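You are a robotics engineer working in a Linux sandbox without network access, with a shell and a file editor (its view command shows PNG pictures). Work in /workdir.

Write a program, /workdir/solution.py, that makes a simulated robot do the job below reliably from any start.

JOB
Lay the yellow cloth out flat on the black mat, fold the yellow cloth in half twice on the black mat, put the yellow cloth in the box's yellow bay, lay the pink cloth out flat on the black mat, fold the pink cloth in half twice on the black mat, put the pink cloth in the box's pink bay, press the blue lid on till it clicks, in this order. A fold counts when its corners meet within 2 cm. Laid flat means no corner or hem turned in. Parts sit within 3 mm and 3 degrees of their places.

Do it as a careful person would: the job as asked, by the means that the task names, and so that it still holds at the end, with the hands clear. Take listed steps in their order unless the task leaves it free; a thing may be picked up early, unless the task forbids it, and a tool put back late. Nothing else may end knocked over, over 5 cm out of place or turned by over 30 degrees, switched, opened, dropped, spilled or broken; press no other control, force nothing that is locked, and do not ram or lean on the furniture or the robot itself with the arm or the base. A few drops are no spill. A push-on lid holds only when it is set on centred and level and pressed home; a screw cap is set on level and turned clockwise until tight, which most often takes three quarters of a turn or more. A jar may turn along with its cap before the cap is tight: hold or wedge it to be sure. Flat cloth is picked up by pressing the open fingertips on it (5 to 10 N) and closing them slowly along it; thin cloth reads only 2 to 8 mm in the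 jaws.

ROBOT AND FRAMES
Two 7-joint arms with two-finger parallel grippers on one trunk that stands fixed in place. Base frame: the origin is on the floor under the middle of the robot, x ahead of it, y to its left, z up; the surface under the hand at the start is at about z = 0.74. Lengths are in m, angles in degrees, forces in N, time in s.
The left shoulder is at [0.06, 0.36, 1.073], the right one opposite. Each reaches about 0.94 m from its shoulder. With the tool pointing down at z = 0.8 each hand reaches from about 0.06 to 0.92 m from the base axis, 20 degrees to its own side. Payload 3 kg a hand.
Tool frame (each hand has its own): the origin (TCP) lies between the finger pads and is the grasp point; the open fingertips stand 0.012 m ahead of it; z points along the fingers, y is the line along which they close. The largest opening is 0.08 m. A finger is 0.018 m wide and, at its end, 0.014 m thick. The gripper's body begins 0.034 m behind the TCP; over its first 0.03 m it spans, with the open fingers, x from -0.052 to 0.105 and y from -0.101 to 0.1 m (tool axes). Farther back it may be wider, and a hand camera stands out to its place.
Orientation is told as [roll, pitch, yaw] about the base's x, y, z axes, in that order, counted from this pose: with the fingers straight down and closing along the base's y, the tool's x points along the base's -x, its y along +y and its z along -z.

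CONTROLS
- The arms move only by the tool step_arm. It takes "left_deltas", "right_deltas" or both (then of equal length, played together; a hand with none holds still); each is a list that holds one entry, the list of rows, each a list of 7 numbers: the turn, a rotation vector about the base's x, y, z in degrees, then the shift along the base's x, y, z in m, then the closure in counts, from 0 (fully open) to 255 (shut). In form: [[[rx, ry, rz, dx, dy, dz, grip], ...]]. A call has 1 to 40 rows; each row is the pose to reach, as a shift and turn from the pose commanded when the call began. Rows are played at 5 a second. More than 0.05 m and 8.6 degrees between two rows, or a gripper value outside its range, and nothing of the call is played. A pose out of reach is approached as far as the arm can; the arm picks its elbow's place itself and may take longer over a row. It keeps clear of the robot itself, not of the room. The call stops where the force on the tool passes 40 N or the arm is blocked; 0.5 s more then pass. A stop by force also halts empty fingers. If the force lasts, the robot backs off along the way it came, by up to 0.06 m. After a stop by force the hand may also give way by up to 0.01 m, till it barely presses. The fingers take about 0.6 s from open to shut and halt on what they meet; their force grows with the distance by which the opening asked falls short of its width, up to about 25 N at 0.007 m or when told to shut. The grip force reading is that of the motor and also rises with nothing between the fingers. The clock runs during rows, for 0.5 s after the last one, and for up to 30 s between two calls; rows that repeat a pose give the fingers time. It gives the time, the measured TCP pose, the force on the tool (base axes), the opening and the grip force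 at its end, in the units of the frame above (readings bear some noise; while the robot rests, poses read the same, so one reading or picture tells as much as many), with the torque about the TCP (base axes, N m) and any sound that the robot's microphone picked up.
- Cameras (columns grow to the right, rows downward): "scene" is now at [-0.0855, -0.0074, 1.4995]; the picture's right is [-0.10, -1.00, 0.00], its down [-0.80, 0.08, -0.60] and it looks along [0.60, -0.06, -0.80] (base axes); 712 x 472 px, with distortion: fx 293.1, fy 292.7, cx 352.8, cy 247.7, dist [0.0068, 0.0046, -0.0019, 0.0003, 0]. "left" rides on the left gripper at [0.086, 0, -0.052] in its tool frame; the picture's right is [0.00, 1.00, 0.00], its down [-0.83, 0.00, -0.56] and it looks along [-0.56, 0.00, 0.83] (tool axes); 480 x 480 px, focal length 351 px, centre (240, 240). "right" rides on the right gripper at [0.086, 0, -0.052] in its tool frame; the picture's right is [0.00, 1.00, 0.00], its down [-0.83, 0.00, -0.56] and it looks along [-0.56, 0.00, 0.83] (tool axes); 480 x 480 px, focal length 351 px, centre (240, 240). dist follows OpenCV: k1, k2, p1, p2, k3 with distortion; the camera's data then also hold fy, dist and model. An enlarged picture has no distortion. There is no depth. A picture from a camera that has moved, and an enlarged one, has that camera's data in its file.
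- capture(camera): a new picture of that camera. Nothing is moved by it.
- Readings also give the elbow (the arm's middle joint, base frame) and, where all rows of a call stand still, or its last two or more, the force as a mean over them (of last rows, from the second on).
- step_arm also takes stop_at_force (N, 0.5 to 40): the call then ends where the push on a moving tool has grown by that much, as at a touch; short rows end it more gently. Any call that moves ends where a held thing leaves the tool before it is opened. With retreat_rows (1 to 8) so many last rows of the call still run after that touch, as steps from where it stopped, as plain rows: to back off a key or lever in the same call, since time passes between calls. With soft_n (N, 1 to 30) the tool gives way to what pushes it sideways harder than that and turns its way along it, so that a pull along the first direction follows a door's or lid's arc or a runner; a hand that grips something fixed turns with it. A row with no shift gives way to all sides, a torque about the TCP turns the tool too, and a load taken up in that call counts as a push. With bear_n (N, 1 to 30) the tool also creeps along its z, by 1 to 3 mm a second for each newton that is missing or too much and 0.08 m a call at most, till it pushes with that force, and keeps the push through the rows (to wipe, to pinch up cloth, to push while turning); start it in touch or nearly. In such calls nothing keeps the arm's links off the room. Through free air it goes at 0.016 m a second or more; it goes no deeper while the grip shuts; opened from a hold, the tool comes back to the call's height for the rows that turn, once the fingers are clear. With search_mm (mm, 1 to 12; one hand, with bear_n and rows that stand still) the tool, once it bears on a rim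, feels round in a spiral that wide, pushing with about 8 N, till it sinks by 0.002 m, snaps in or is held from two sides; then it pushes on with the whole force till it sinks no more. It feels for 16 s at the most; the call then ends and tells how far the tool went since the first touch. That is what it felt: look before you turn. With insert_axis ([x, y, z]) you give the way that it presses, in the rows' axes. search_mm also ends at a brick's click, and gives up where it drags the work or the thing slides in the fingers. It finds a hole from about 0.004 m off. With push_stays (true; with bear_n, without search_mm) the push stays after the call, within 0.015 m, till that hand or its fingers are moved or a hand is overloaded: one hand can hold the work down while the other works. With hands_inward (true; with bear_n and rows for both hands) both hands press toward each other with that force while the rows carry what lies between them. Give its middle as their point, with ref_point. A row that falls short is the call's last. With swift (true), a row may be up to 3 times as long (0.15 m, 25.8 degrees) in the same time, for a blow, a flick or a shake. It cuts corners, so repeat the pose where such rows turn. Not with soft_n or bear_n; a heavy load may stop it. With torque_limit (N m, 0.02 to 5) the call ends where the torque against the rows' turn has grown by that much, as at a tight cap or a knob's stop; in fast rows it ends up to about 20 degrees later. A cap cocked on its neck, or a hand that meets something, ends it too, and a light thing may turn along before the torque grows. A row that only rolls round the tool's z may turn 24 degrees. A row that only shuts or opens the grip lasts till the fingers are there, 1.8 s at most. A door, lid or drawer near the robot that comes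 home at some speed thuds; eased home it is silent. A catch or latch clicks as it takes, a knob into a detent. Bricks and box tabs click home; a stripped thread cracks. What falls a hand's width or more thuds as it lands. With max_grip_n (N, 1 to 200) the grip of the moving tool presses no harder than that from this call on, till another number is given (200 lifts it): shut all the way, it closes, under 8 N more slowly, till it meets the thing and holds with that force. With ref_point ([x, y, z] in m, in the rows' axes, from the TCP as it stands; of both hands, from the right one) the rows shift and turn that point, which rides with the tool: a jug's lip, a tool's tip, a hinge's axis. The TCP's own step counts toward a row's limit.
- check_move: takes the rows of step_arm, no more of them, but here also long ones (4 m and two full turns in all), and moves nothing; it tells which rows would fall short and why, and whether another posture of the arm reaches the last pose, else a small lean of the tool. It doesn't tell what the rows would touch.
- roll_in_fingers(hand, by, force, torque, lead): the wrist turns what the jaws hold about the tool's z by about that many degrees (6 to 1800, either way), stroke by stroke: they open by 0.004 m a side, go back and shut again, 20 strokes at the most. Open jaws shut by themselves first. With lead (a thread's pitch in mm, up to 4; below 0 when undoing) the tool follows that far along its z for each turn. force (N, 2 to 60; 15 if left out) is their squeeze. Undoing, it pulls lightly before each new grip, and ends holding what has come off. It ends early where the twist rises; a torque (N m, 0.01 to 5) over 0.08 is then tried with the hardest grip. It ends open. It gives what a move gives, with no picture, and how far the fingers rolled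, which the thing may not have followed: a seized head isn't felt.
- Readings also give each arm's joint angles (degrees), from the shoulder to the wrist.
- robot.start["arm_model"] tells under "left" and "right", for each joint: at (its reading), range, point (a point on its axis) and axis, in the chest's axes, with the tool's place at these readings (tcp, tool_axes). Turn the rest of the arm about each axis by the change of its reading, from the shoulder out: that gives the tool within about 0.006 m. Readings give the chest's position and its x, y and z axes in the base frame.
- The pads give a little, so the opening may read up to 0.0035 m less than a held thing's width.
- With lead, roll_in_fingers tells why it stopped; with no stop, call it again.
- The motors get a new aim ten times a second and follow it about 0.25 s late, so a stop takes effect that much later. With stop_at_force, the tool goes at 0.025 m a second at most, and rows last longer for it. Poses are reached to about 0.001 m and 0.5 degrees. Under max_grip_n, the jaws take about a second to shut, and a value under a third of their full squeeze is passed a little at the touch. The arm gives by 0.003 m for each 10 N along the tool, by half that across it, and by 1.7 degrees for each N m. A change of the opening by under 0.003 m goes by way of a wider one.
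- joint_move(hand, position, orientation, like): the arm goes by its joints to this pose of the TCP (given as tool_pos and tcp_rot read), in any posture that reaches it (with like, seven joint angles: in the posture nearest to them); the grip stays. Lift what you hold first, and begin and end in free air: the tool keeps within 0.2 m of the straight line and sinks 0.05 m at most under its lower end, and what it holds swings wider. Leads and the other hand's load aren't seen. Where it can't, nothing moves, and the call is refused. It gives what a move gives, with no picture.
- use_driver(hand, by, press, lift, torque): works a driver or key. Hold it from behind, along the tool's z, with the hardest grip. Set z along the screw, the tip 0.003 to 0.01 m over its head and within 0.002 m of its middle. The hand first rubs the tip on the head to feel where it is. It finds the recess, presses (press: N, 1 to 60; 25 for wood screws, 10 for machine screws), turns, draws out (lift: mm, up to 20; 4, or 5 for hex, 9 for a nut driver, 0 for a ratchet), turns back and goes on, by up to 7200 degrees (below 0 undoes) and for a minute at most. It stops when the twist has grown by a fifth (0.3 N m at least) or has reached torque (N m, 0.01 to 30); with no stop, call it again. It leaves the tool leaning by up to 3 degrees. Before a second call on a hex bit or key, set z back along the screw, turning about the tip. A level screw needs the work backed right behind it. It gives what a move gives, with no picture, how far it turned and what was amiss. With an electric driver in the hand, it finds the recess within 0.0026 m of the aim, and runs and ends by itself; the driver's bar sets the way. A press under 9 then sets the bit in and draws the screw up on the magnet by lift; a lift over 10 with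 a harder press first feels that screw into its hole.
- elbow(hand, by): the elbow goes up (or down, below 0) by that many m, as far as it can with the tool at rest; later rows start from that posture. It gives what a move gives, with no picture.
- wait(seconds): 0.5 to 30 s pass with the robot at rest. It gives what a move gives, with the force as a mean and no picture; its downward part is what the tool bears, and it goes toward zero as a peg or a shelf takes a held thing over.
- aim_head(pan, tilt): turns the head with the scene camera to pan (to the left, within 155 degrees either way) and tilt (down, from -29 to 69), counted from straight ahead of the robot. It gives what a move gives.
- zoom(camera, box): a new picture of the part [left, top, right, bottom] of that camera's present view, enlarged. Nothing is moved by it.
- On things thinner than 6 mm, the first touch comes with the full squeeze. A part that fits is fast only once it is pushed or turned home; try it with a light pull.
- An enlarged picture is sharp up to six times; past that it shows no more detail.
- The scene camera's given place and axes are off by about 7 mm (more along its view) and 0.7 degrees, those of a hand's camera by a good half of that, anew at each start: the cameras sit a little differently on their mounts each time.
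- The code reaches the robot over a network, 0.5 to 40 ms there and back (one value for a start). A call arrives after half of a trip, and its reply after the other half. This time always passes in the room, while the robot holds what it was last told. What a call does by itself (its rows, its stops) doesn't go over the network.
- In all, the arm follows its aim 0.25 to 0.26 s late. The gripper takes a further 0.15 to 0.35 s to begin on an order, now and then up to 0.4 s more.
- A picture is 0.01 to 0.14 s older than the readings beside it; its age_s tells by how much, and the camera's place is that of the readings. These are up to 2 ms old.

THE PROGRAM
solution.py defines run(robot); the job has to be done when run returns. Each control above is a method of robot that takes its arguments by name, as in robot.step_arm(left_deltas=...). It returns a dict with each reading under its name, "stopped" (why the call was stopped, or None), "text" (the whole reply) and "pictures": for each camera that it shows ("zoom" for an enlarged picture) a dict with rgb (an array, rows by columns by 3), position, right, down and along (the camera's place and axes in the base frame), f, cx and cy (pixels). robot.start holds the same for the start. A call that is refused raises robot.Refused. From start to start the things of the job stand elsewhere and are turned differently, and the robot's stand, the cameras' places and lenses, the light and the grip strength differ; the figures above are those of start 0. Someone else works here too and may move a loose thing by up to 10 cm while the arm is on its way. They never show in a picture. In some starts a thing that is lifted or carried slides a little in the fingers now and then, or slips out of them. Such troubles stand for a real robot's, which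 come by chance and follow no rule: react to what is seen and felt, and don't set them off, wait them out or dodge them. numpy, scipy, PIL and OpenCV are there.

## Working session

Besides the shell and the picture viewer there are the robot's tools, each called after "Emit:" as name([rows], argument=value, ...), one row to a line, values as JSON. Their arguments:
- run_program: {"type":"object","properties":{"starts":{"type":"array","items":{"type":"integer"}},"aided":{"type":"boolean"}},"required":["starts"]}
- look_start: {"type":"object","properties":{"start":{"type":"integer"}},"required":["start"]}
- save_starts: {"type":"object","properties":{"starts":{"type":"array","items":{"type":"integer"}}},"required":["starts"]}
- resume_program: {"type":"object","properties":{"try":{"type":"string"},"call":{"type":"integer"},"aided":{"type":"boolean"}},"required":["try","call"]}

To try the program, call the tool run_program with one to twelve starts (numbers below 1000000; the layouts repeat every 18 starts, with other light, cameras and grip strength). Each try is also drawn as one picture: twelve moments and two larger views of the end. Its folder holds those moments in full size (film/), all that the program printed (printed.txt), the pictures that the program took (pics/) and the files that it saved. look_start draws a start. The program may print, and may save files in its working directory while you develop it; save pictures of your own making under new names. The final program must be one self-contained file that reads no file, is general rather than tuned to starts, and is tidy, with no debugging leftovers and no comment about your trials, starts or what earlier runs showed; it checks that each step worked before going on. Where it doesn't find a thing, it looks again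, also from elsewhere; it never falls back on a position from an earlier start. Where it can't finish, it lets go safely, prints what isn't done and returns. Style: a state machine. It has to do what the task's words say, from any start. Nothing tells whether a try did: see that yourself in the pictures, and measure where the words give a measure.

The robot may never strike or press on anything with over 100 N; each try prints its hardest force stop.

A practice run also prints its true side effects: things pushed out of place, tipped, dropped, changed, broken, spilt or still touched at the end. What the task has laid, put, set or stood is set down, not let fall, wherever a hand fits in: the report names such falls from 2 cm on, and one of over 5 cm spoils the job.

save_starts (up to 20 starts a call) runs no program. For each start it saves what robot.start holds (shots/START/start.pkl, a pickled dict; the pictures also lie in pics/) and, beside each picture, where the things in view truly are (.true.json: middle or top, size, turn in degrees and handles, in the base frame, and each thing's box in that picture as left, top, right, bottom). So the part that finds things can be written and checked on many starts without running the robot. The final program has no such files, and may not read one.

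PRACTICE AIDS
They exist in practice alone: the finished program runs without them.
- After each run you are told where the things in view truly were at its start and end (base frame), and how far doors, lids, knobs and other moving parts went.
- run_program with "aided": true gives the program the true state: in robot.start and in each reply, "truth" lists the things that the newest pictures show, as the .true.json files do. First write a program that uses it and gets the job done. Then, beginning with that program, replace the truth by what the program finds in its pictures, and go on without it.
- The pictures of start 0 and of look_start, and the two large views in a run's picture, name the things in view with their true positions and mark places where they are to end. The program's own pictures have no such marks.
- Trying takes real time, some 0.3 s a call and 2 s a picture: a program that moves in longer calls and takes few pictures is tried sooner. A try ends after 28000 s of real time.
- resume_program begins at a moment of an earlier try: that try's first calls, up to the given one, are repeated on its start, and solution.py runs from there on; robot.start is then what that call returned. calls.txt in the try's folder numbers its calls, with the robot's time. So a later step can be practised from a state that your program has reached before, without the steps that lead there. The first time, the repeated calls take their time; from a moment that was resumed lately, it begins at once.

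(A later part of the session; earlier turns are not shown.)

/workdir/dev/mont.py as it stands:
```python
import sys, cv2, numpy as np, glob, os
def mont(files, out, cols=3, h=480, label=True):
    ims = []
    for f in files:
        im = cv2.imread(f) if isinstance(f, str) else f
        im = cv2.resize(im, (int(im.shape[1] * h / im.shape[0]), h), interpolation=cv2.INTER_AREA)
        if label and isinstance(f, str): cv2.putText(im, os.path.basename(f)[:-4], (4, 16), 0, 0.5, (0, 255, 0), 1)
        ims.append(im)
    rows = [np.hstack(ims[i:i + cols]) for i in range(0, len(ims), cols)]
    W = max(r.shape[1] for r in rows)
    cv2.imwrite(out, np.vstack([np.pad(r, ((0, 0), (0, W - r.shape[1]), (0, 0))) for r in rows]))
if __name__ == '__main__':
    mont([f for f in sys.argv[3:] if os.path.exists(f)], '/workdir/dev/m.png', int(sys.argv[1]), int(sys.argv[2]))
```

```bash
cd /workdir/dev; cat p6_judge.py p8_run.py p0_dev.py p9_draw.py xt.py e30.py e31.py e32.py log.sh last.sh
```

```text
# ---------------------------------------------------------------- judging a cloth and choosing the next move

def side_lengths(corners):
    return np.linalg.norm(corners - np.roll(corners, 1, 0), axis=1)


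def lies_on(mat, sight):
    return mat.outside(sight.edge).max() < -0.002


def is_flat(sight):
    """Whether the cloth shows as a whole square with four real corners."""
    if sight.area < 0.055:
        return False
    tips = sight.corners_by(0)
    corners = np.array([tip.xy for tip in tips])
    sides = side_lengths(corners)
    stray = np.min([np.abs(cross(unit(corners[k] - corners[k - 1]), sight.edge - corners[k])) for k in range(4)], 0)
    skew = abs(dist(corners[0], corners[2]) - dist(corners[1], corners[3]))
    trace("   flat? stray, sides, skew", stray.max(), sides, skew, np.array([t.belief for t in tips]).round(2))  # DEV
    return (stray.max() < 0.007 and np.ptp(sides) < 0.01 and sides.min() > 0.24 and skew < 0.015
            and min(tip.belief for tip in tips) > 0.3)


def is_strip(sight):
    """Whether the outline is that of a cloth folded once, corner on corner."""
    width, length = sorted(sight.rectangle.size)
    return 0.118 < width < 0.137 and 0.245 < length < 0.27 and sight.area > 0.9 * width * length


def is_packet(sight):
    """Whether the outline is that of a cloth folded twice, corner on corner."""
    size = sight.rectangle.size
    return 0.115 < size.min() and size.max() < 0.14 and sight.area > 0.85 * size.prod()


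def choose_slide(table, sight):
    """The slide that promises to smooth the cloth most, or None."""
    options = []
    for belief, a, b in sight.edges():
        plan = belief > 0.4 and dist(a.xy, b.xy) > 0.22 and table.plan_slide(sight, a, b)
        if plan:
            first, last = (np.mean([poses[h][:2] for h in HANDS], 0) for poses in plan)
            shortfall = CLOTH_SIZE - sight.area / dist(a.xy, b.xy)
            options.append((belief + 8 * dist(first, last) + 10 * shortfall - abs(plan[0]["left"][5] + 90) / 200, plan))
    return max(options, key=lambda option: option[0])[1] if options else None


def choose_spread(table, sight, tried):
    """The two tips most likely to be the ends of one hem, as (pair, way), or None."""
    options = [(belief, a, b) for belief, a, b in sight.edges() if dist(a.xy, b.xy) > 0.125]
    options += [(np.interp(dist(a.xy, b.xy), [0.24, 0.32], [0.15, 0.3]), a, b)
                for a, b in itertools.combinations(sight.tips, 2) if dist(a.xy, b.xy) > 0.24]
    options = [(value * (0.35 if was_tried(a, tried) and was_tried(b, tried) else 1.0), a, b) for value, a, b in options]
    best, chosen = 0.0, None
    for value, a, b in sorted(options, key=lambda option: -option[0])[:6]:
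        plan = value >= max(best, 0.15) and table.plan_spread(sight, a, b)
        if plan and value * (1.1 - 0.07 * plan[0]) > best:
            best, chosen = value * (1.1 - 0.07 * plan[0]), plan[1:]
    return chosen


def choose_drag(table, sight, tried):
    """The tip most likely to be a corner, as (hand, grip, tip), or None."""
    def promise(tip):
        return tip.belief + 2 * dist(tip.xy, sight.centre) - 0.7 * was_tried(tip, tried)

    for tip in sorted(sight.tips, key=promise, reverse=True):
        plan = table.plan_drag(sight, tip)
        if plan:
            return (*plan, tip)
    return None


def was_tried(tip, places):
    return any(dist(tip.xy, place) < 0.055 for place in places)


# ---------------------------------------------------------------- the job

class Job:
    """The state machine: each state does one step, checks it and names the next state."""

    MOST_PASSES = {"survey": 3, "begin_cloth": 3, "flatten": 60, "fold_once": 8, "fold_again": 8, "stow": 6,
                   "close_box": 7, "finish": 3}

    def __init__(self, robot):
        self.robot = robot
        self.worker = Worker(robot)
        self.cloths = ["yellow", "pink"]
        self.closed = False
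        self.passes = collections.Counter()
        self.sight = None
        self.place = None
        self.lid = None
        self.tried = []
        self.slides = []

    def run(self, state="survey"):
        while state:
            self.passes[state] += 1
            if self.passes[state] > self.MOST_PASSES[state]:
                break
            try:
                trace("STATE", state, self.passes[state], "t", round(self.worker.arms.reply["time_s"]))  # DEV
                state = getattr(self, state)()
            except (Mishap, self.robot.Refused) as trouble:
                print(f"{state}: {trouble}")
                self.let_go()
                state = "flatten" if state in ("fold_once", "fold_again", "stow") else state
        self.report()

    def let_go(self):
        """Set down whatever is held and raise the hands."""
        worker, self.sight = self.worker, None
        try:
            if not self.cloths and worker.holds_lid():
                worker.lay_lid_aside()
            worker.put_down()
        except (Mishap, self.robot.Refused) as trouble:
            print(f"letting go: {trouble}")

    def report(self):
        undone = [f"folding the {colour} cloth and putting it in its bay" for colour in self.cloths]
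        undone += [] if self.closed else ["pressing the lid on"]
        print("Not done: " + "; ".join(undone) if undone else "Done: both cloths are folded and boxed, the lid is on.")

    def look(self, place=None):
        """Look at the cloth in work, first where it is expected."""
        self.sight = self.worker.find_cloth(self.cloths[0], self.worker.table.mat.centre if place is None else place)
        self.place = None
        trace("look", self.sight)  # DEV
        return self.sight

    # ---- the states

    def survey(self):
        worker = self.worker
        worker.table = Table(worker.find_mat(), None)
        worker.table.box = worker.find_box()
        trace("state", worker)  # DEV
        return "begin_cloth"

    def begin_cloth(self):
        self.tried, self.slides = [], []
        self.sight = self.worker.find_cloth(self.cloths[0])
        return "flatten"

    def flatten(self):
        """One move toward a flat cloth on the mat."""
        worker, table = self.worker, self.worker.table
        sight, self.sight = self.sight or self.look(self.place), None
        if is_flat(sight) and lies_on(table.mat, sight):
            self.sight, self.tried, self.slides = sight, [], []
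            trace("img", "flat", draw_sight(sight))  # DEV
            return "fold_once"
        self.place = sight.centre
        gaining = not self.slides or (len(self.slides) < 3 and sight.area > min(self.slides[-1] + 0.001, 0.061))
        slide = sight.area > 0.047 and gaining and choose_slide(table, sight)
        self.slides = self.slides + [sight.area] if slide else []
        if slide:
            trace("img", "slide", draw_sight(sight, [Grip(p[:2], p[5]) for poses in slide for p in poses.values()], gap=0.0))  # DEV
            self.tried = []
            worker.slide(*slide)
        elif table.box.outside(sight.cells).min() < -0.01:
            trace("img", "fetch", draw_sight(sight))  # DEV
            worker.fetch(sight)
        elif spread := choose_spread(table, sight, self.tried):
            trace("img", "spread", draw_sight(sight, list(spread[0].grips.values()), edges=list(sight.edges())))  # DEV
            self.tried = [grip.xy for grip in spread[0].grips.values()]
            worker.spread(*spread, sight.centre, gentle=sight.area > 0.048)
            self.tried = [worker.arms.aim[h][:2] for h in HANDS]
        elif drag := choose_drag(table, sight, self.tried):
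            trace("img", "drag", draw_sight(sight, [drag[1]], edges=list(sight.edges())))  # DEV
            self.tried = [drag[1].xy]
            worker.drag(*drag)
            self.tried = [worker.arms.aim[drag[0]][:2]]
        else:
            trace("img", "fetch", draw_sight(sight))  # DEV
            worker.fetch(sight)
        self.place = None
        return "flatten"

    def fold_once(self):
        self.worker.fold_square(self.sight)
        sight = self.look()
        trace("shape", "strip", sight)  # DEV
        return "fold_again" if is_strip(sight) and lies_on(self.worker.table.mat, sight) else "flatten"

    def fold_again(self):
        self.worker.fold_strip(self.sight)
        sight = self.look()
        trace("shape", "packet", sight)  # DEV
        return "stow" if is_packet(sight) and lies_on(self.worker.table.mat, sight) else "flatten"

    def stow(self):
        worker, colour = self.worker, self.cloths[0]
        trace("corner", worker, self.sight, Rectangle.around(self.sight.edge, SECOND_FOLD_YAW).corners()[1])  # DEV
        worker.table.box = worker.find_box(worker.table.box)
        worker.stow(self.sight, colour)
        worker.table.box = worker.find_box(worker.table.box)
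        bay = bay_of(worker.table.box, colour)
        sight = self.look(bay.centre)
        trace("shape", "bay", sight)  # DEV
        trace("corner", worker, sight, bay.at(-np.sign([BAY_PLACE[colour], -1]) * 0.06))  # DEV
        if bay.outside(sight.edge).max() > 0.004:
            return "flatten"
        self.cloths.pop(0)
        self.passes.clear()
        return "begin_cloth" if self.cloths else "close_box"

    def close_box(self):
        worker = self.worker
        worker.table.box = worker.find_box(worker.table.box)
        self.lid = worker.find_lid(PLATE_Z - 0.003, self.lid)
        worker.take_lid(self.lid)
        if not worker.press_lid_on():
            raise Mishap("the lid did not click")
        worker.leave_lid()
        return "finish"

    def finish(self):
        worker, box = self.worker, self.worker.table.box
        lid = worker.find_lid(HOME_PLATE_Z - 0.003, box)
        trace("lid off", lid.centre - box.centre, wrap(lid.yaw - box.yaw, 180))  # DEV
        worker.go_to({})
        self.closed = True
        return None


def run(robot):
    Job(robot).run()


import pickle, time
_T0 = time.time()
_H = []; _N = [0]; _O = [0]
def _write(name, im):
    cv2.imwrite(name + ".jpg", im[..., ::-1], [cv2.IMWRITE_JPEG_QUALITY, 92])
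def trace(kind, *a):
    if kind == "step":
        arms, opt = a; l = arms.reply
        print("   . t=%.1f r%.0f" % (l["time_s"], time.time() - _T0), *["%s %s %s F%s w%.4f g%.0f" % (h[0].upper(), np.round(l[h + "_tool_pos"], 3).tolist(), np.round(l[h + "_tcp_rot"]).astype(int).tolist(), np.round(l[h + "_contact_force"]).astype(int).tolist(), l[h + "_grip_width"], l[h + "_grip_force"]) for h in ("left", "right")], opt or "", ("STOP:" + l["stopped"][:150]) if l["stopped"] else "", *[s[:200] for s in l["text"].split("\n") if s and not s.startswith(("time_s", "left_", "right_", "chest", "head", "left joints", "right joints", "stopped in", "force stops", "stops so"))], flush=True)
    elif kind == "calib":
        x, r, n = a
        print("calib mat", np.round(x[:4], 4), "rms %.2f" % np.sqrt(np.mean(np.minimum(r[:-18] ** 2, 4))), n, np.round(x[4:] * 1000, 1).tolist())
    elif kind == "state":
        w = a[0]; t = w.table
        print("RESTORE", repr(dict(error={k: v.round(5).tolist() for k, v in w.eyes.error.items()}, mat=[*t.mat.centre.round(4).tolist(), round(t.mat.yaw, 2)], box=[*t.box.centre.round(4).tolist(), round(t.box.yaw, 2)])))
    elif kind == "look":
        s = a[0]; r = s.rectangle
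        print("   area %.4f %s yaw %.0f fill %.3f at %s" % (s.area, r.size.round(4), r.yaw, s.area / r.size.prod(), r.centre.round(3)))
    elif kind == "shape":
        name, s = a
        if name in ("strip", "notch"):
            r = Rectangle.around(s.edge, -40)
            u, v = np.meshgrid(np.arange(-0.15, 0.15, 0.0003), np.arange(0.085, -0.085, -0.0003))
            _write("%02d_%s" % (_N[0], name), s.views[0].sample(r.at(np.stack([u, v], -1)), MAT_Z + 0.003))
        else:
            _write("%02d_%s" % (_N[0], name), s.views[0 if name == "packet" else 1].from_above(Grid(s.centre, 0.1, 0.0003), MAT_Z + 0.006))
    elif kind == "hem":
        im = a[0].copy(); k = np.arange(0, len(im), 6)
        im[k, a[1][k]] = (0, 255, 0); im[k, a[2][k]] = (0, 0, 255)
        im = cv2.resize(im.transpose(1, 0, 2), None, fx=2.5, fy=1, interpolation=cv2.INTER_NEAREST)
        cv2.putText(im, "%.3f" % a[3], (5, 200), 0, 0.6, (255, 255, 255), 1); _O[0] += 1; _H.append(im)
        if "DEVDIR" not in globals(): _write("%02d_hem%02d" % (_N[0], _O[0]), im)
    elif kind == "corner":
        w, s, c = a; out = unit(c - s.centre)
        h = "left" if s.centre[1] > w.table.mat.centre[1] - 0.1 else "right"
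        v = w.pictures_from({h: vantage(h, np.array([*(c + out * 0.10), 0.97]), [*c, 0.748])})[0]
        z = w.eyes.zoom_on(v, with_height(Rectangle(c, 0, (0.09, 0.09)).corners(), 0.748))
        g = Grid(c - out * 0.012, 0.04, 0.00016); im = z.from_above(g, 0.748).copy()
        cv2.line(im, (10, 485), (10 + 125, 485), (0, 255, 0), 3)
        _write("%02d_corner" % _N[0], im)
    elif kind == "save":
        _N[0] += 1
        name = "%02d_%s" % (_N[0], a[0])
        def plain(o):
            if isinstance(o, View):
                d = dict(o.__dict__); d["rgb"] = cv2.imencode(".png", o.rgb)[1]; return ("View", d)
            if isinstance(o, Rectangle): return ("Rect", dict(o.__dict__))
            if isinstance(o, (list, tuple)): return [plain(i) for i in o]
            if isinstance(o, dict): return {k: plain(v) for k, v in o.items()}
            return o
        pickle.dump(plain(a[1]), open(name + ".pkl", "wb")); print("saved", name, "real %.0f" % (time.time() - _T0))
    elif kind == "own":
        _O[0] += 1; cv2.imwrite("%02d_own%02d%s.jpg" % (_N[0], _O[0], a[1][0]), a[0].eyes.zoom(a[1], [130, 200, 350, 420]).rgb[..., ::-1])
    elif kind == "img":
        print("  ", a[0], _N[0]); _write("%02d_%s" % (_N[0], a[0]), a[1])
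    else:
        print(kind, *[np.round(i, 4).tolist() if isinstance(i, (np.ndarray, float)) else i for i in a], flush=True)


def draw_sight(sight, marks=(), centre=None, half=0.2, cell=0.0008, edges=(), gap=None):
    grid = Grid(sight.centre if centre is None else centre, half, cell)
    v = sight.views[1]
    im = v.from_above(grid, MAT_Z + 0.005).copy()
    at = lambda t, d=0.0: grid.pixels(v.raised(t.xy + t.out * d, MAT_Z + t.height, MAT_Z + 0.005))
    for i, t in enumerate(sight.tips):
        p, q = at(t), at(t, 0.02)
        col = (0, 255, 0) if t.belief > 0.5 else (0, 200, 255)
        cv2.line(im, tuple((p + (q - p) * 0.15).astype(int)), tuple((p + (q - p) * 0.5).astype(int)), col, 1)
        cv2.putText(im, "%d" % min(99, t.belief * 100), tuple((q + [-9, 5]).astype(int)), 0, 0.5, col, 1, cv2.LINE_AA)
    for k, (val, a, b) in enumerate(sorted(edges, key=lambda e: -e[0])[:2]):
        col = [(0, 0, 255), (255, 255, 255)][k]
        cv2.line(im, tuple(at(a).astype(int)), tuple(at(b).astype(int)), col, 1, cv2.LINE_AA)
        cv2.putText(im, "%d" % (val * 100), tuple(((at(a) + at(b)) / 2).astype(int)), 0, 0.7, col, 2, cv2.LINE_AA)
    for m in marks:
        for k in (1, -1):
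            q = Rectangle(m.xy + k * direction(m.yaw + 90) * ((m.gap if gap is None else gap) / 2 + 0.007), m.yaw, (0.018, 0.014))
            cv2.polylines(im, [grid.pixels(q.corners()).astype(np.int32)], True, (255, 0, 0) if m.pressed else (255, 0, 255), 1, cv2.LINE_AA)
    cv2.putText(im, "%d" % (sight.area * 1e4), (5, grid.size - 8), 0, 0.8, (0, 255, 255), 2, cv2.LINE_AA)
    return im

S1 = {'error': {'scene': [0.00363, -0.00203, -0.00473, 0.00492, -0.01028, -0.00313], 'left': [0.00041, 0.00279, 0.00433, -0.00357, -0.00256, 0.0067], 'right': [-0.00196, 0.0035, -0.00182, -0.00126, 0.0037, -0.00985]}, 'mat': [0.544, 0.0705, 0.31], 'box': [0.555, -0.205, 0.0]}
S0 = {'error': {'scene': [-0.0063, -0.00619, -0.00329, 0.01815, 0.00926, 0.01978], 'left': [-0.00043, -0.00214, 0.00124, -0.00494, -0.00038, -0.00154], 'right': [-0.0039, -0.0004, 0.00313, -0.00106, 0.00121, 0.0051]}, 'mat': [0.4454, 0.0194, -0.48], 'box': [0.455, -0.254, -0.49]}
S4 = {'error': {'scene': [0.00132, -0.00994, -0.00424, -0.0001, -0.00843, -0.00048], 'left': [0.00081, 0.00146, -6e-05, -0.00612, 0.00415, -0.00239], 'right': [-0.00317, -0.0028, 0.00219, 0.00191, 0.00336, 0.0007]}, 'mat': [0.6454, 0.069, 0.14], 'box': [0.655, -0.2058, 0.13]}
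_W = [0]
def resume(robot, state, cloths):
    job = Job(robot); w = job.worker
    w.eyes.error = {k: np.array(v) for k, v in state["error"].items()}
    w.table = Table(Rectangle(state["mat"][:2], state["mat"][2], (MAT_SIZE, MAT_SIZE)), Rectangle(state["box"][:2], state["box"][2], BOX_SIZE))
    job.cloths = list(cloths)
    return job, w
def own(w, h, n=""):
    _W[0] += 1; _write("%02d_w%02d%s" % (_N[0], _W[0], n), w.eyes.capture(h).rgb)
def near_view(w, target, z=0.76, half=0.1):
    if not hasattr(w, "scene"): w.scene = w.eyes.capture("scene")
    _W[0] += 1; _write("%02d_w%02d" % (_N[0], _W[0]), w.eyes.zoom_on(w.scene, with_height(Rectangle(target, 0, (2 * half, 2 * half)).corners(), z)).rgb)
def run(robot):
    job, w = resume(robot, S1, ["pink"])
    job.look(); print(job.fold_once()); print(job.fold_again())
    trace("corner", w, job.sight, Rectangle.around(job.sight.edge, SECOND_FOLD_YAW).corners()[1])
def stow2(w, sight, colour, mode, path, film=True):
    arms, box, h = w.arms, w.table.box, "right"
    packet = Rectangle.around(sight.edge, SECOND_FOLD_YAW)
    out = unit(packet.corners()[3] - packet.centre)
    along, across = sight.edge @ out, sight.edge @ perp(out)
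    if mode == "straddle":
        d = 0.022
        near = across[along > along.max() - d - 0.009]
        place = out * (along.max() - d) + perp(out) * (near.min() + near.max()) / 2
        yaw = wrap(heading(out), 180, 90); p = pose(place, PINCH_Z, yaw)
        print("gap", np.ptp(near))
        w.set_jaws({h: min(np.ptp(near) + 0.008, OPEN)}); w.go_to({h: above(p, 0.07)}); w.set_fingertips({h: p})
        w.work_jaws([h], 0.0); own(w, h)
        arms.play({h: [arms.aim[h]] * 2}, max_grip_n=18); print("width", arms.width(h))
    else:
        yaw = wrap(heading(out) + 90, 180); w.scoop(sight.edge[np.argmax(along)], out, yaw, reach=mode); own(w, h)
    sx, sy = np.sign([BAY_PLACE[colour], -box.local(packet.centre)[1]])
    course = unit(np.array([sx, sy]) @ box.axes); aside = unit(np.array([-sx, sy]) @ box.axes)
    yaw += wrap(heading(course) - heading(out))
    bay = bay_of(box, colour).centre
    for k, (a, b, height) in enumerate(path):
        w.carry([{h: pose(bay + course * a + aside * b, FLOOR_Z + TIP + height, yaw)}], step=0.02)
        if film and k in film: near_view(w, bay - course * 0.05, 0.77, 0.13)
    arms.set_gap({h: 0.03 if mode == "straddle" else 0.02})
    arms.move({h: [arms.shifted(h, dz=0.015), arms.shifted(h, dz=0.08)]})
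    s = w.find_cloth(colour, bay); trace("shape", "bay", s); trace("look", s)
    trace("corner", w, s, bay + course * 0.085)
PATH = ((-0.17, 0.02, 0.046), (-0.09, 0.015, 0.046), (-0.04, 0.01, 0.044), (0.01, 0.005, 0.035), (0.04, 0.002, 0.022), (0.07, 0, 0.008))
def run(robot):
    job, w = resume(robot, S1, ["pink"])
    stow2(w, job.look(), "pink", "straddle", PATH, (2, 3, 4, 5))
#!/bin/bash
grep -v '^   \. \|^saved\|RESTORE\|^ *\.$\|^ *$\|^spot\|^calib\|^outline\|^span' $1/printed.txt | sed 's/STATE flatten/F/; s/STATE //; s/area //; s/flat? stray, sides, skew/f?/' | cut -c1-${2:-110} | tr '\n' ';' | tr -s ' ' | cut -c1-6000; echo
grep 'STOP\|out of reach' $1/printed.txt | grep -v 'as much as\|has grown' | sed 's/the readings are.*//; s/approached as far as the arm can//' | cut -c1-300 | head -6
#!/bin/bash
# last.sh cols h [dir]: log + montage of the jpg pictures of the newest run
d=${3:-$(ls -d ../runs/* | tail -1)}; echo $d; ./log.sh $d
python3 mont.py ${1:-5} ${2:-380} $(ls -tr $d/*.jpg | grep -v '/o_' | sort -s -t/ -k4,4.2n)
```

```bash
cd /workdir/dev; ls old old/v1 | tr '\n' ' '; ls ../runs | tr '\n' ' '; echo; grep -l "scoop" old/*.py | tr '\n' ' '; echo; for f in $(grep -l "scoop" old/e*.py); do echo "== $f"; grep -v "^$" $f | cut -c1-170 | head -24; done | head -120
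```

```text
old: e1.py e10.py e11.py e12.py e13.py e14.py e15.py e16.py e17.py e2.py e20.py e21.py e22.py e23.py e24.py e25.py e26.py e27.py e28.py e29.py e3.py e4.py e5.py e6.py e7.py e8.py e9.py m0.png m1.png m2.png old_p2.txt p4_old.txt t1.py t2.py t3.py t4.py t5.py t6.py t7.py t8.py v1 x1.py x2.py x3.py xf.py xh.py xlib.py xs.py xt.py xw.py  old/v1: e20.py e24.py e25.py e26.py e27.py e28.py e29.py p0_dev.py p1_core.py p2_cloth.py p3_box.py p4_plan.py p5_hands.py p9_draw.py x1.py x2.py x3.py xt.py 002_start1 003_start1 004_start1 004_start2 004_start3 004_start4 005_start1 005_start3 006_start2 006_start3 007_start16 007_start3 007_start4 007_start5 008_start16 009_start16 010_start16 010_start3 010_start4 010_start5 011_start5 012_start5 013_start5 014_start5 015_start5 016_start5 017_start5 018_start5 019_start5 020_start5 021_start5 022_start5 023_start0 023_start1 023_start2 023_start3 024_start0 024_start1 025_start1 026_start1 027_start0 027_start1 027_start2 027_start3 028_start1 029_start1 030_start1 031_start1 032_start1 033_start1 034_start1 035_start1 036_start1 037_start1 038_start1 039_start3 039_start4 040_start3 041_start3 042_start0 042_start4 043_start1 044_start1 045_start1 046_start1 
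old/e12.py old/e9.py old/x2.py old/x3.py old/xs.py 
== old/e12.py
def scoop1(w, h, edge, out, yaw, reach, clear, roll, push=6, steps=6):
    arms = w.arms; gap = reach + clear
    p = leaned(pose(edge - out * (reach - clear) / 2, PINCH_Z + 0.001, yaw), -out, roll)
    arms.gap[h] = gap
    arms.travel({h: p + [0, 0, 0.06, 0, 0, 0]}, rest=0)
    arms.play({h: [p + [0, 0, dz, 0, 0, 0] for dz in (0.03, 0.016, 0.008)]})
    w.touch_down([h], push)
    print("  moment", mom(w, h, out))
    gaps = np.linspace(gap, 0, steps + 1)[1:]
    rows = [arms.shifted(h, *(-out * (gap - g) / 2)) for g in gaps]
    arms.play({h: rows}, {h: list(gaps)}, bear_n=push)
    if arms.width(h) > 0.008: arms.set_gap({h: 0})
    print("  width", arms.width(h), mom(w, h, out))
def run(robot):
    w = Work(robot); w.restore(STATE); w.wholes = {}; arms = w.arms
    s = w.look("yellow"); r = report(s); truth(w, "yellow")
    long = int(np.argmax(r.size)); go = r.axes[long] * np.sign(r.axes[long][0])
    pts = outline(s.footprint, s.grid); d = pts - r.centre
    e = pts[np.argmin(np.abs(cross(go, d)) + (d @ go > 0))]; t = pts[np.argmin(np.abs(cross(go, d)) + (d @ go < 0))]
    print("edge", e, t, go)
    arms.travel({"left": pose(e, 0.9, wrap(heading(go) + 90, 180, -90)), "right": aimed([*(r.centre + direction(-110) * 0.30), MAT_Z + 0.19], [*r.centre, MAT_Z + 0.03], 7
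    reach = 0.03; h = "left"; mid = [*r.centre, MAT_Z]
    scoop1(w, h, e, -go, wrap(heading(go) + 90, 180, -90), reach, 0.007, 2.5)
    watch(w, "right", mid, half=0.1)
== old/e9.py
STATE = {'error': {'scene': [-0.01166, -0.00152, 0.00619, -0.01867, -0.01388, 0.00905], 'left': [0.00301, 0.00325, 0.00423, 0.00202, 0.00764, 0.0181], 'right': [-0.00191,
def watch(w, cam, target, name, half=0.05):
    whole = w.wholes[cam] = w.wholes.get(cam) or w.eyes.capture(cam)
    v = w.eyes.zoom_on(whole, np.array(target) + np.array(list(itertools.product((-half, half), (-half, half), (0, 0.03)))))
    cv2.imwrite("w_%s.jpg" % name, v.rgb[::-1, ::-1, ::-1])
def scoop(w, name, edge, out, reach, clear, roll, still, push=6, steps=8):
    """edge: point on the hem; inner finger's face `reach` inside, outer finger's face `clear` outside."""
    arms = w.arms; h = "left"; t = [*edge, MAT_Z]
    gap = reach + clear
    print("TRIAL", name, reach, clear, roll, still)
    p = leaned(pose(edge - out * (reach - clear) / 2, PINCH_Z + 0.001, wrap(heading(out) + 90, 180, -90)), -out, roll)
    arms.gap[h] = gap
    arms.travel({h: p + [0, 0, 0.045, 0, 0, 0]}, rest=0)
    arms.play({h: [p + [0, 0, dz, 0, 0, 0] for dz in (0.024, 0.014, 0.009)]})
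    w.touch_down([h], push)
    gaps = np.linspace(gap, 0, steps + 1)[1:]
    rows = [arms.shifted(h, *(-out * still * (gap - g) / 2)) for g in gaps]
    arms.play({h: rows[:steps // 2]}, {h: list(gaps[:steps // 2])}, bear_n=push)
    watch(w, "right", t, name + "a")
    arms.play({h: rows[steps // 2:]}, {h: list(gaps[steps // 2:])}, bear_n=push)
    if arms.width(h) > 0.01: arms.set_gap({h: 0})
    watch(w, "right", t, name + "b")
    arms.move({h: arms.shifted(h, dz=0.035)}, step=0.02)
    watch(w, "right", t, name + "c")
```

```bash
cd /workdir/dev; for f in old/e2[0-9].py; do echo "== $f: $(grep -v '^$' $f | cut -c1-130 | sed -n '1,3p' | tr '\n' ' ' | cut -c1-260)"; done; python3 mont.py 4 330 $(ls ../runs/03[2-8]_start1/*bay*.jpg ../runs/04[2-5]_start*/*bay*.jpg 2>/dev/null); ls ../runs/03[2-8]_start1/*bay*.jpg ../runs/04[2-5]_start*/*bay*.jpg
```

```text
== old/e20.py: def run(robot):     w = Handler(robot); survey(w); mat = w.table.mat     colour, other = ("yellow", "pink") if round(mat.centre[0] * 20 - 0.9) % 4 == 0 else ("pink", "yellow") 
== old/e21.py: def landing(w, s, way, back, lean, slide, pics):     arms, table = w.arms, w.table     cs = s.corners 
== old/e22.py: def slide(w, spots, shifts, yaws, push=3, gap=0.0):     arms = w.arms     poses = {h: pose(spots[h], PINCH_Z, yaws[h]) for h in spots} 
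== old/e23.py: def run(robot):     w = Handler(robot); restore(w, STATE); arms = w.arms     s = flatten(w, "pink", None); way = 1 
== old/e24.py: def middle_ends(s):     r = Rectangle.around(s.edge, -40); cs = [min(s.tips, key=lambda t: dist(t.xy, c)).xy for c in r.corners()]     return mid_hem(s, cs[0], cs[1]), mid_hem(s, cs[2], cs[3]) 
== old/e25.py: def run(robot):     w = Handler(robot); restore(w, STATE); arms = w.arms     w.scene = w.eyes.capture("scene") 
== old/e26.py: def run(robot):     w = Handler(robot); restore(w, STATE); arms = w.arms; h = "right"     s = look(w, "pink"); strip(w, s, "a") 
== old/e27.py: def run(robot):     w = Handler(robot); restore(w, STATE); arms = w.arms     s = quick(w, "pink") 
== old/e28.py: def over(w, shape, z, height=0.36):     c = shape.centre     p = aimed([min(c[0], 0.66), c[1], z + height], [*c, z], wrap(shape.yaw, 180)) 
== old/e29.py: def run(robot):     w = Handler(robot); arms = w.arms; h = "right"; arms.gap[h] = 0.0     def show(): 
../runs/042_start0/37_bay.jpg
../runs/042_start0/54_bay.jpg
../runs/043_start1/06_bay.jpg
../runs/045_start1/02_bay.jpgls: cannot access '../runs/03[2-8]_start1/*bay*.jpg': No such file or directory
```

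View /workdir/dev/m.png

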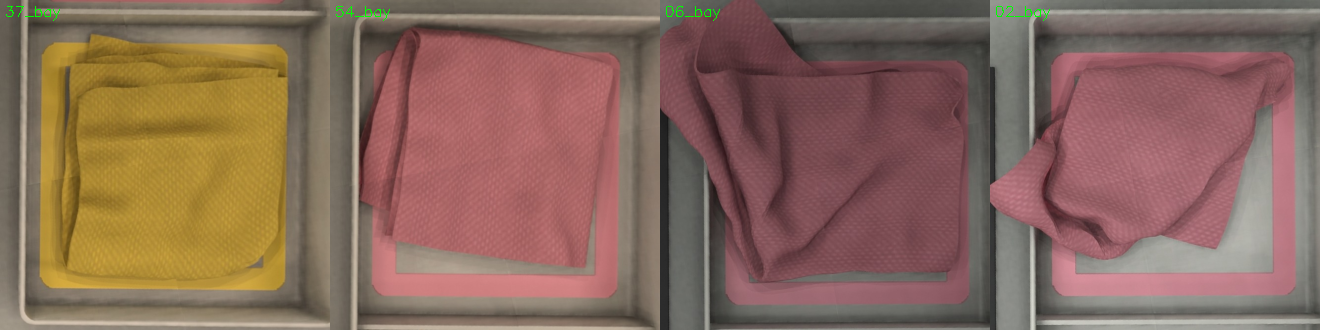

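```bash
cd /workdir/dev; cat old/e27.py old/xs.py | cut -c1-200; for d in ../runs/03[2-8]_start1; do echo $d $(ls $d/*.jpg 2>/dev/null | xargs -n1 basename | tr '\n' ' '); done
```

```text
def run(robot):
    w = Handler(robot); restore(w, STATE); arms = w.arms
    s = quick(w, "pink")
    stow(w, s, w.table.box.at([0.0875, 0]), 0.028, 1, [(-0.16, 0.172), (-0.08, 0.165), (-0.03, 0.12), (0.01, 0.075), (0.045, 0.035), (0.075, 0.01)])

def scoop(w, edges, outs, yaws, reach=0.022, clear=0.005, roll=1.0, push=6, steps=6):
    arms = w.arms; gap = reach + clear
    poses = {h: leaned(pose(edges[h] - outs[h] * (reach - clear) / 2, PINCH_Z + 0.001, yaws[h]), -outs[h], roll) for h in edges}
    for h in poses: arms.gap[h] = gap
    ways = {h: [p + [0, 0, 0.06, 0, 0, 0]] for h, p in poses.items()}
    for h in HANDS:
        if h not in poses: ways[h] = [w.parked(h)]
    arms.travel(ways, rest=0)
    arms.move({h: [p + [0, 0, dz, 0, 0, 0] for dz in (0.03, 0.014, 0.008)] for h, p in poses.items()})
    w.touch_down(poses, push)
    print("   moments", {h: round(float(np.array(arms.reply[h + "_moment"])[:2] @ perp(outs[h])), 3) for h in poses})
    gaps = np.linspace(gap, 0, steps + 1)[1:]
    start = {h: arms.aim[h].copy() for h in poses}
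    for _ in range(3):
        left = [g for g in gaps if g < max(arms.width(h) for h in poses) - 0.002] or [0.0]
        if arms.play({h: [start[h] + [*(-outs[h] * (gap - g) / 2), 0, 0, 0, 0] for g in left] for h in poses}, {h: left for h in poses}, bear_n=push): break
    print("   widths", [arms.width(h) for h in poses])

def near_view(w, name, target, z=0.76, half=0.1):
    v = w.eyes.zoom_on(w.scene, with_height(Rectangle(target, 0, (2 * half, 2 * half)).corners(), z))
    cv2.imwrite("snap_%05d_%s.jpg" % (w.arms.reply["time_s"] * 10, name), v.rgb[..., ::-1])

def edge_points(sight, a, b, margin):
    """Points of the outline between corner a and corner b, `margin` from each."""
    pts = outline(sight.footprint, sight.grid); u = unit(b - a); res = []
    for q in (a + u * margin, b - u * margin):
        d = pts - q
        res.append(pts[np.argmin(np.abs(d @ u) * 5 + np.abs(cross(u, d)))])
    return res

def relay(w, sight, a, b, L=0.24, tilt=15, reach=0.022, margin=0.018):
    arms = w.arms; c = w.table.mat.centre
    a, b = sorted((a, b), key=lambda p: -p[1])
    phi = wrap(heading(a - b) - 90); way = np.sign(direction(phi) @ (a - sight.centre)); out = way * direction(phi)
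    scoop(w, dict(zip(HANDS, edge_points(sight, a, b, margin))), {h: out for h in HANDS}, {h: phi - SIDE[h] * 90 for h in HANDS}, reach)
    span = dist(arms.aim["left"][:2], arms.aim["right"][:2])
    def at(along, z, lean=0.0):
        ps = {h: leaned(p, [-way, 0], lean) for h, p in facing(c + [along * way, 0], 0, span, z).items()}
        return ps if z < 0.8 else {h: within_reach(h, p) for h, p in ps.items()}
    mid = {h: arms.shifted(h, *(-out * 0.08), 0.1) for h in HANDS}
    arms.move({h: [mid[h], at(-0.17, 1.0)[h]] for h in HANDS})
    span = (w.stretch(0.24, 1.5) or span) - 0.003
    w.eyes.zoom_on(w.scene, with_height(w.table.mat.corners(0.02) + [-0.17 * way, 0], 0.92))
    end = L / 2 - reach
    arms.move({h: [at(-0.16, 0.985)[h], at(end - 0.015, PINCH_Z + 0.02, tilt)[h], at(end, PINCH_Z + 0.009, tilt)[h]] for h in HANDS})
    let_go(w, HANDS, np.array([way, 0]))

def let_go(w, hands, go, gap=0.025):
    arms = w.arms
    arms.set_gap({h: gap for h in hands})
    arms.move({h: [arms.shifted(h, *(go * 0.012), 0.012), arms.shifted(h, *(go * 0.025), 0.04), arms.shifted(h, *(go * 0.025), 0.08)] for h in hands})

def carry_over(w, targets, go, reach, tilt=15, rise=0.9, last=0.009):
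    arms = w.arms; ways = {}
    for h, target in targets.items():
        p = arms.aim[h]; end = target - go * reach; R = dist(p[:2], end) / 2
        ways[h] = []
        for t in np.linspace(0, 1, 13)[1:]:
            share = 0.5 * (t + (1 - math.cos(math.pi * t)) / 2)
            z = PINCH_Z + last * t + rise * R * math.sin(math.pi * t)
            ways[h].append(leaned(pose(p[:2] + (end - p[:2]) * share, z, p[5]), -go, tilt * t))
    arms.move({h: v[:7] for h, v in ways.items()})
    w.snap()
    arms.move({h: v[7:] for h, v in ways.items()})
    w.snap()
    let_go(w, list(targets), go)

def fold1(w, sight, r, way, reach=0.022, margin=0.018):
    cs = [t.xy for t in corners_of(sight, r)]
    a, b, ta, tb = (cs[1], cs[2], cs[0], cs[3]) if way > 0 else (cs[0], cs[3], cs[1], cs[2])
    phi = wrap(heading(a - b) - 90); go = way * direction(phi)
    scoop(w, dict(zip(HANDS, edge_points(sight, a, b, margin))), {h: -go for h in HANDS}, {h: phi - SIDE[h] * 90 for h in HANDS}, reach)
    u = unit(ta - tb); half = dist(w.arms.aim["left"][:2], w.arms.aim["right"][:2]) / 2
    carry_over(w, {h: (ta + tb) / 2 + SIDE[h] * u * half for h in HANDS}, go, reach)

def fold2(w, sight, r, hem_side, reach=0.025, off=0.04):
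    long = int(np.argmax(r.size)); go = r.axes[long] * np.sign(r.axes[long][1]); side = perp(go) * np.sign(perp(go) @ hem_side)
    a, b, ta, tb = [min(sight.tips, key=lambda t: dist(t.xy, r.centre + go * i * r.size.max() / 2 + side * j * r.size.min() / 2)).xy for i, j in ((-1, 1), (-1, -1), (1, 1), (1, -1))]
    e = edge_points(sight, a, b, off)[0]
    scoop(w, {"right": e}, {"right": -go}, {"right": wrap(heading(go) + 90, 180, 45)}, reach, roll=2.0)
    carry_over(w, {"right": edge_points(sight, ta, tb, off)[0]}, go, reach, last=0.012)
    return go

def stow(w, sight, r, out, bay, reach=0.025):
    arms = w.arms; h = "right"
    k = int(np.argmax(np.abs(r.axes @ out))); out = r.axes[k] * np.sign(r.axes[k] @ out); depth = r.size[k]
    pts = outline(sight.footprint, sight.grid); d = pts - r.centre
    e = pts[np.argmin(np.abs(cross(out, d)) + (d @ out < 0))]
    scoop(w, {h: e}, {h: out}, {h: wrap(heading(out) + 90, 180, 45)}, reach, roll=4.0)
    go = direction(round(heading(out) / 90) * 90); yaw = wrap(heading(go) + 90, 180, arms.aim[h][5])
    hang = depth - reach; floor = 0.744 + TIP
    arms.move({h: [arms.shifted(h, *(-out * 0.03), 0.05), arms.shifted(h, *(-out * 0.05), hang + 0.07)]}, step=0.03)
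    w.snap()
    start = bay - go * 0.06
    arms.move({h: leaned(pose(start, floor + hang + 0.06, yaw), -go, 20)}, rest=3)
    near_view(w, "hang", start, 0.82, 0.13)
    end = bay + go * (depth / 2 - reach)
    arms.move({h: [leaned(pose(start, floor + hang + 0.005, yaw), -go, 20), leaned(pose((start + end) / 2, floor + hang / 2, yaw), -go, 15)]}, step=0.02)
    near_view(w, "half", bay, 0.78, 0.13)
    arms.move({h: leaned(pose(end, floor + 0.012, yaw), -go, 5)}, step=0.015)
    near_view(w, "down", bay, 0.78, 0.13)
    let_go(w, [h], go * 0.3)
    arms.travel({h: aimed([bay[0] - 0.02, bay[1], 1.0], [*bay, MAT_Z])})
    cv2.imwrite("99_sight.jpg", w.sharp(h, sight.colour).rgb[::-1, ::-1, ::-1])
../runs/032_start1 o_02_01r.jpg s_01a.jpg s_02b.jpg s_07c.jpg w_03peek.jpg w_04hang.jpg w_05half.jpg w_06down.jpg
../runs/033_start1 s_01a.jpg s_19b.jpg w_02_44_0.jpg w_03_44_-3.jpg w_04_44_-6.jpg w_05_44_-9.jpg w_06_44_3.jpg w_07_44_6.jpg w_08_44_9.jpg w_09_52_0.jpg w_10_52_-3.jpg w_11_52_-6.jpg w_12_52_3.jpg w_13_52_6.jpg w_14_34_0.jpg w_15_34_-3.jpg w_16_34_-6.jpg w_17_34_3.jpg w_18_34_6.jpg
../runs/034_start1 s_01b.jpg s_06c.jpg s_08hang.jpg s_09half.jpg s_10down.jpg s_11in.jpg w_02grip.jpg w_03hang.jpg w_04half.jpg w_05down.jpg w_07scoop.jpg
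../runs/035_start1 s_01c.jpg s_10in.jpg w_02scoop.jpg w_03hang.jpg w_04.jpg w_05.jpg w_06.jpg w_07.jpg w_08.jpg w_09free.jpg
../runs/036_start1 s_09in.jpg w_01scoop.jpg w_02hang.jpg w_03.jpg w_04.jpg w_05.jpg w_06.jpg w_07.jpg w_08free.jpg
../runs/037_start1 s_07in.jpg w_01.jpg w_02.jpg w_03.jpg w_04.jpg w_05.jpg w_06.jpg
../runs/038_start1 01_sight.jpg s_01a.jpg s_02b.jpg s_03c.jpg s_04.jpg s_05.jpg s_06.jpg s_07.jpg s_08.jpg s_09.jpg s_10in.jpg
```

```bash
cd /workdir/dev; R=../runs; python3 mont.py 5 290 $R/034_start1/s_08hang.jpg $R/034_start1/s_09half.jpg $R/034_start1/s_11in.jpg $R/035_start1/w_03hang.jpg $R/035_start1/s_10in.jpg $R/036_start1/w_02hang.jpg $R/036_start1/w_04.jpg $R/036_start1/s_09in.jpg $R/037_start1/w_03.jpg $R/037_start1/s_07in.jpg $R/038_start1/s_03c.jpg $R/038_start1/s_05.jpg $R/038_start1/s_07.jpg $R/038_start1/s_08.jpg $R/038_start1/s_10in.jpg
```

```text
(no output)
```

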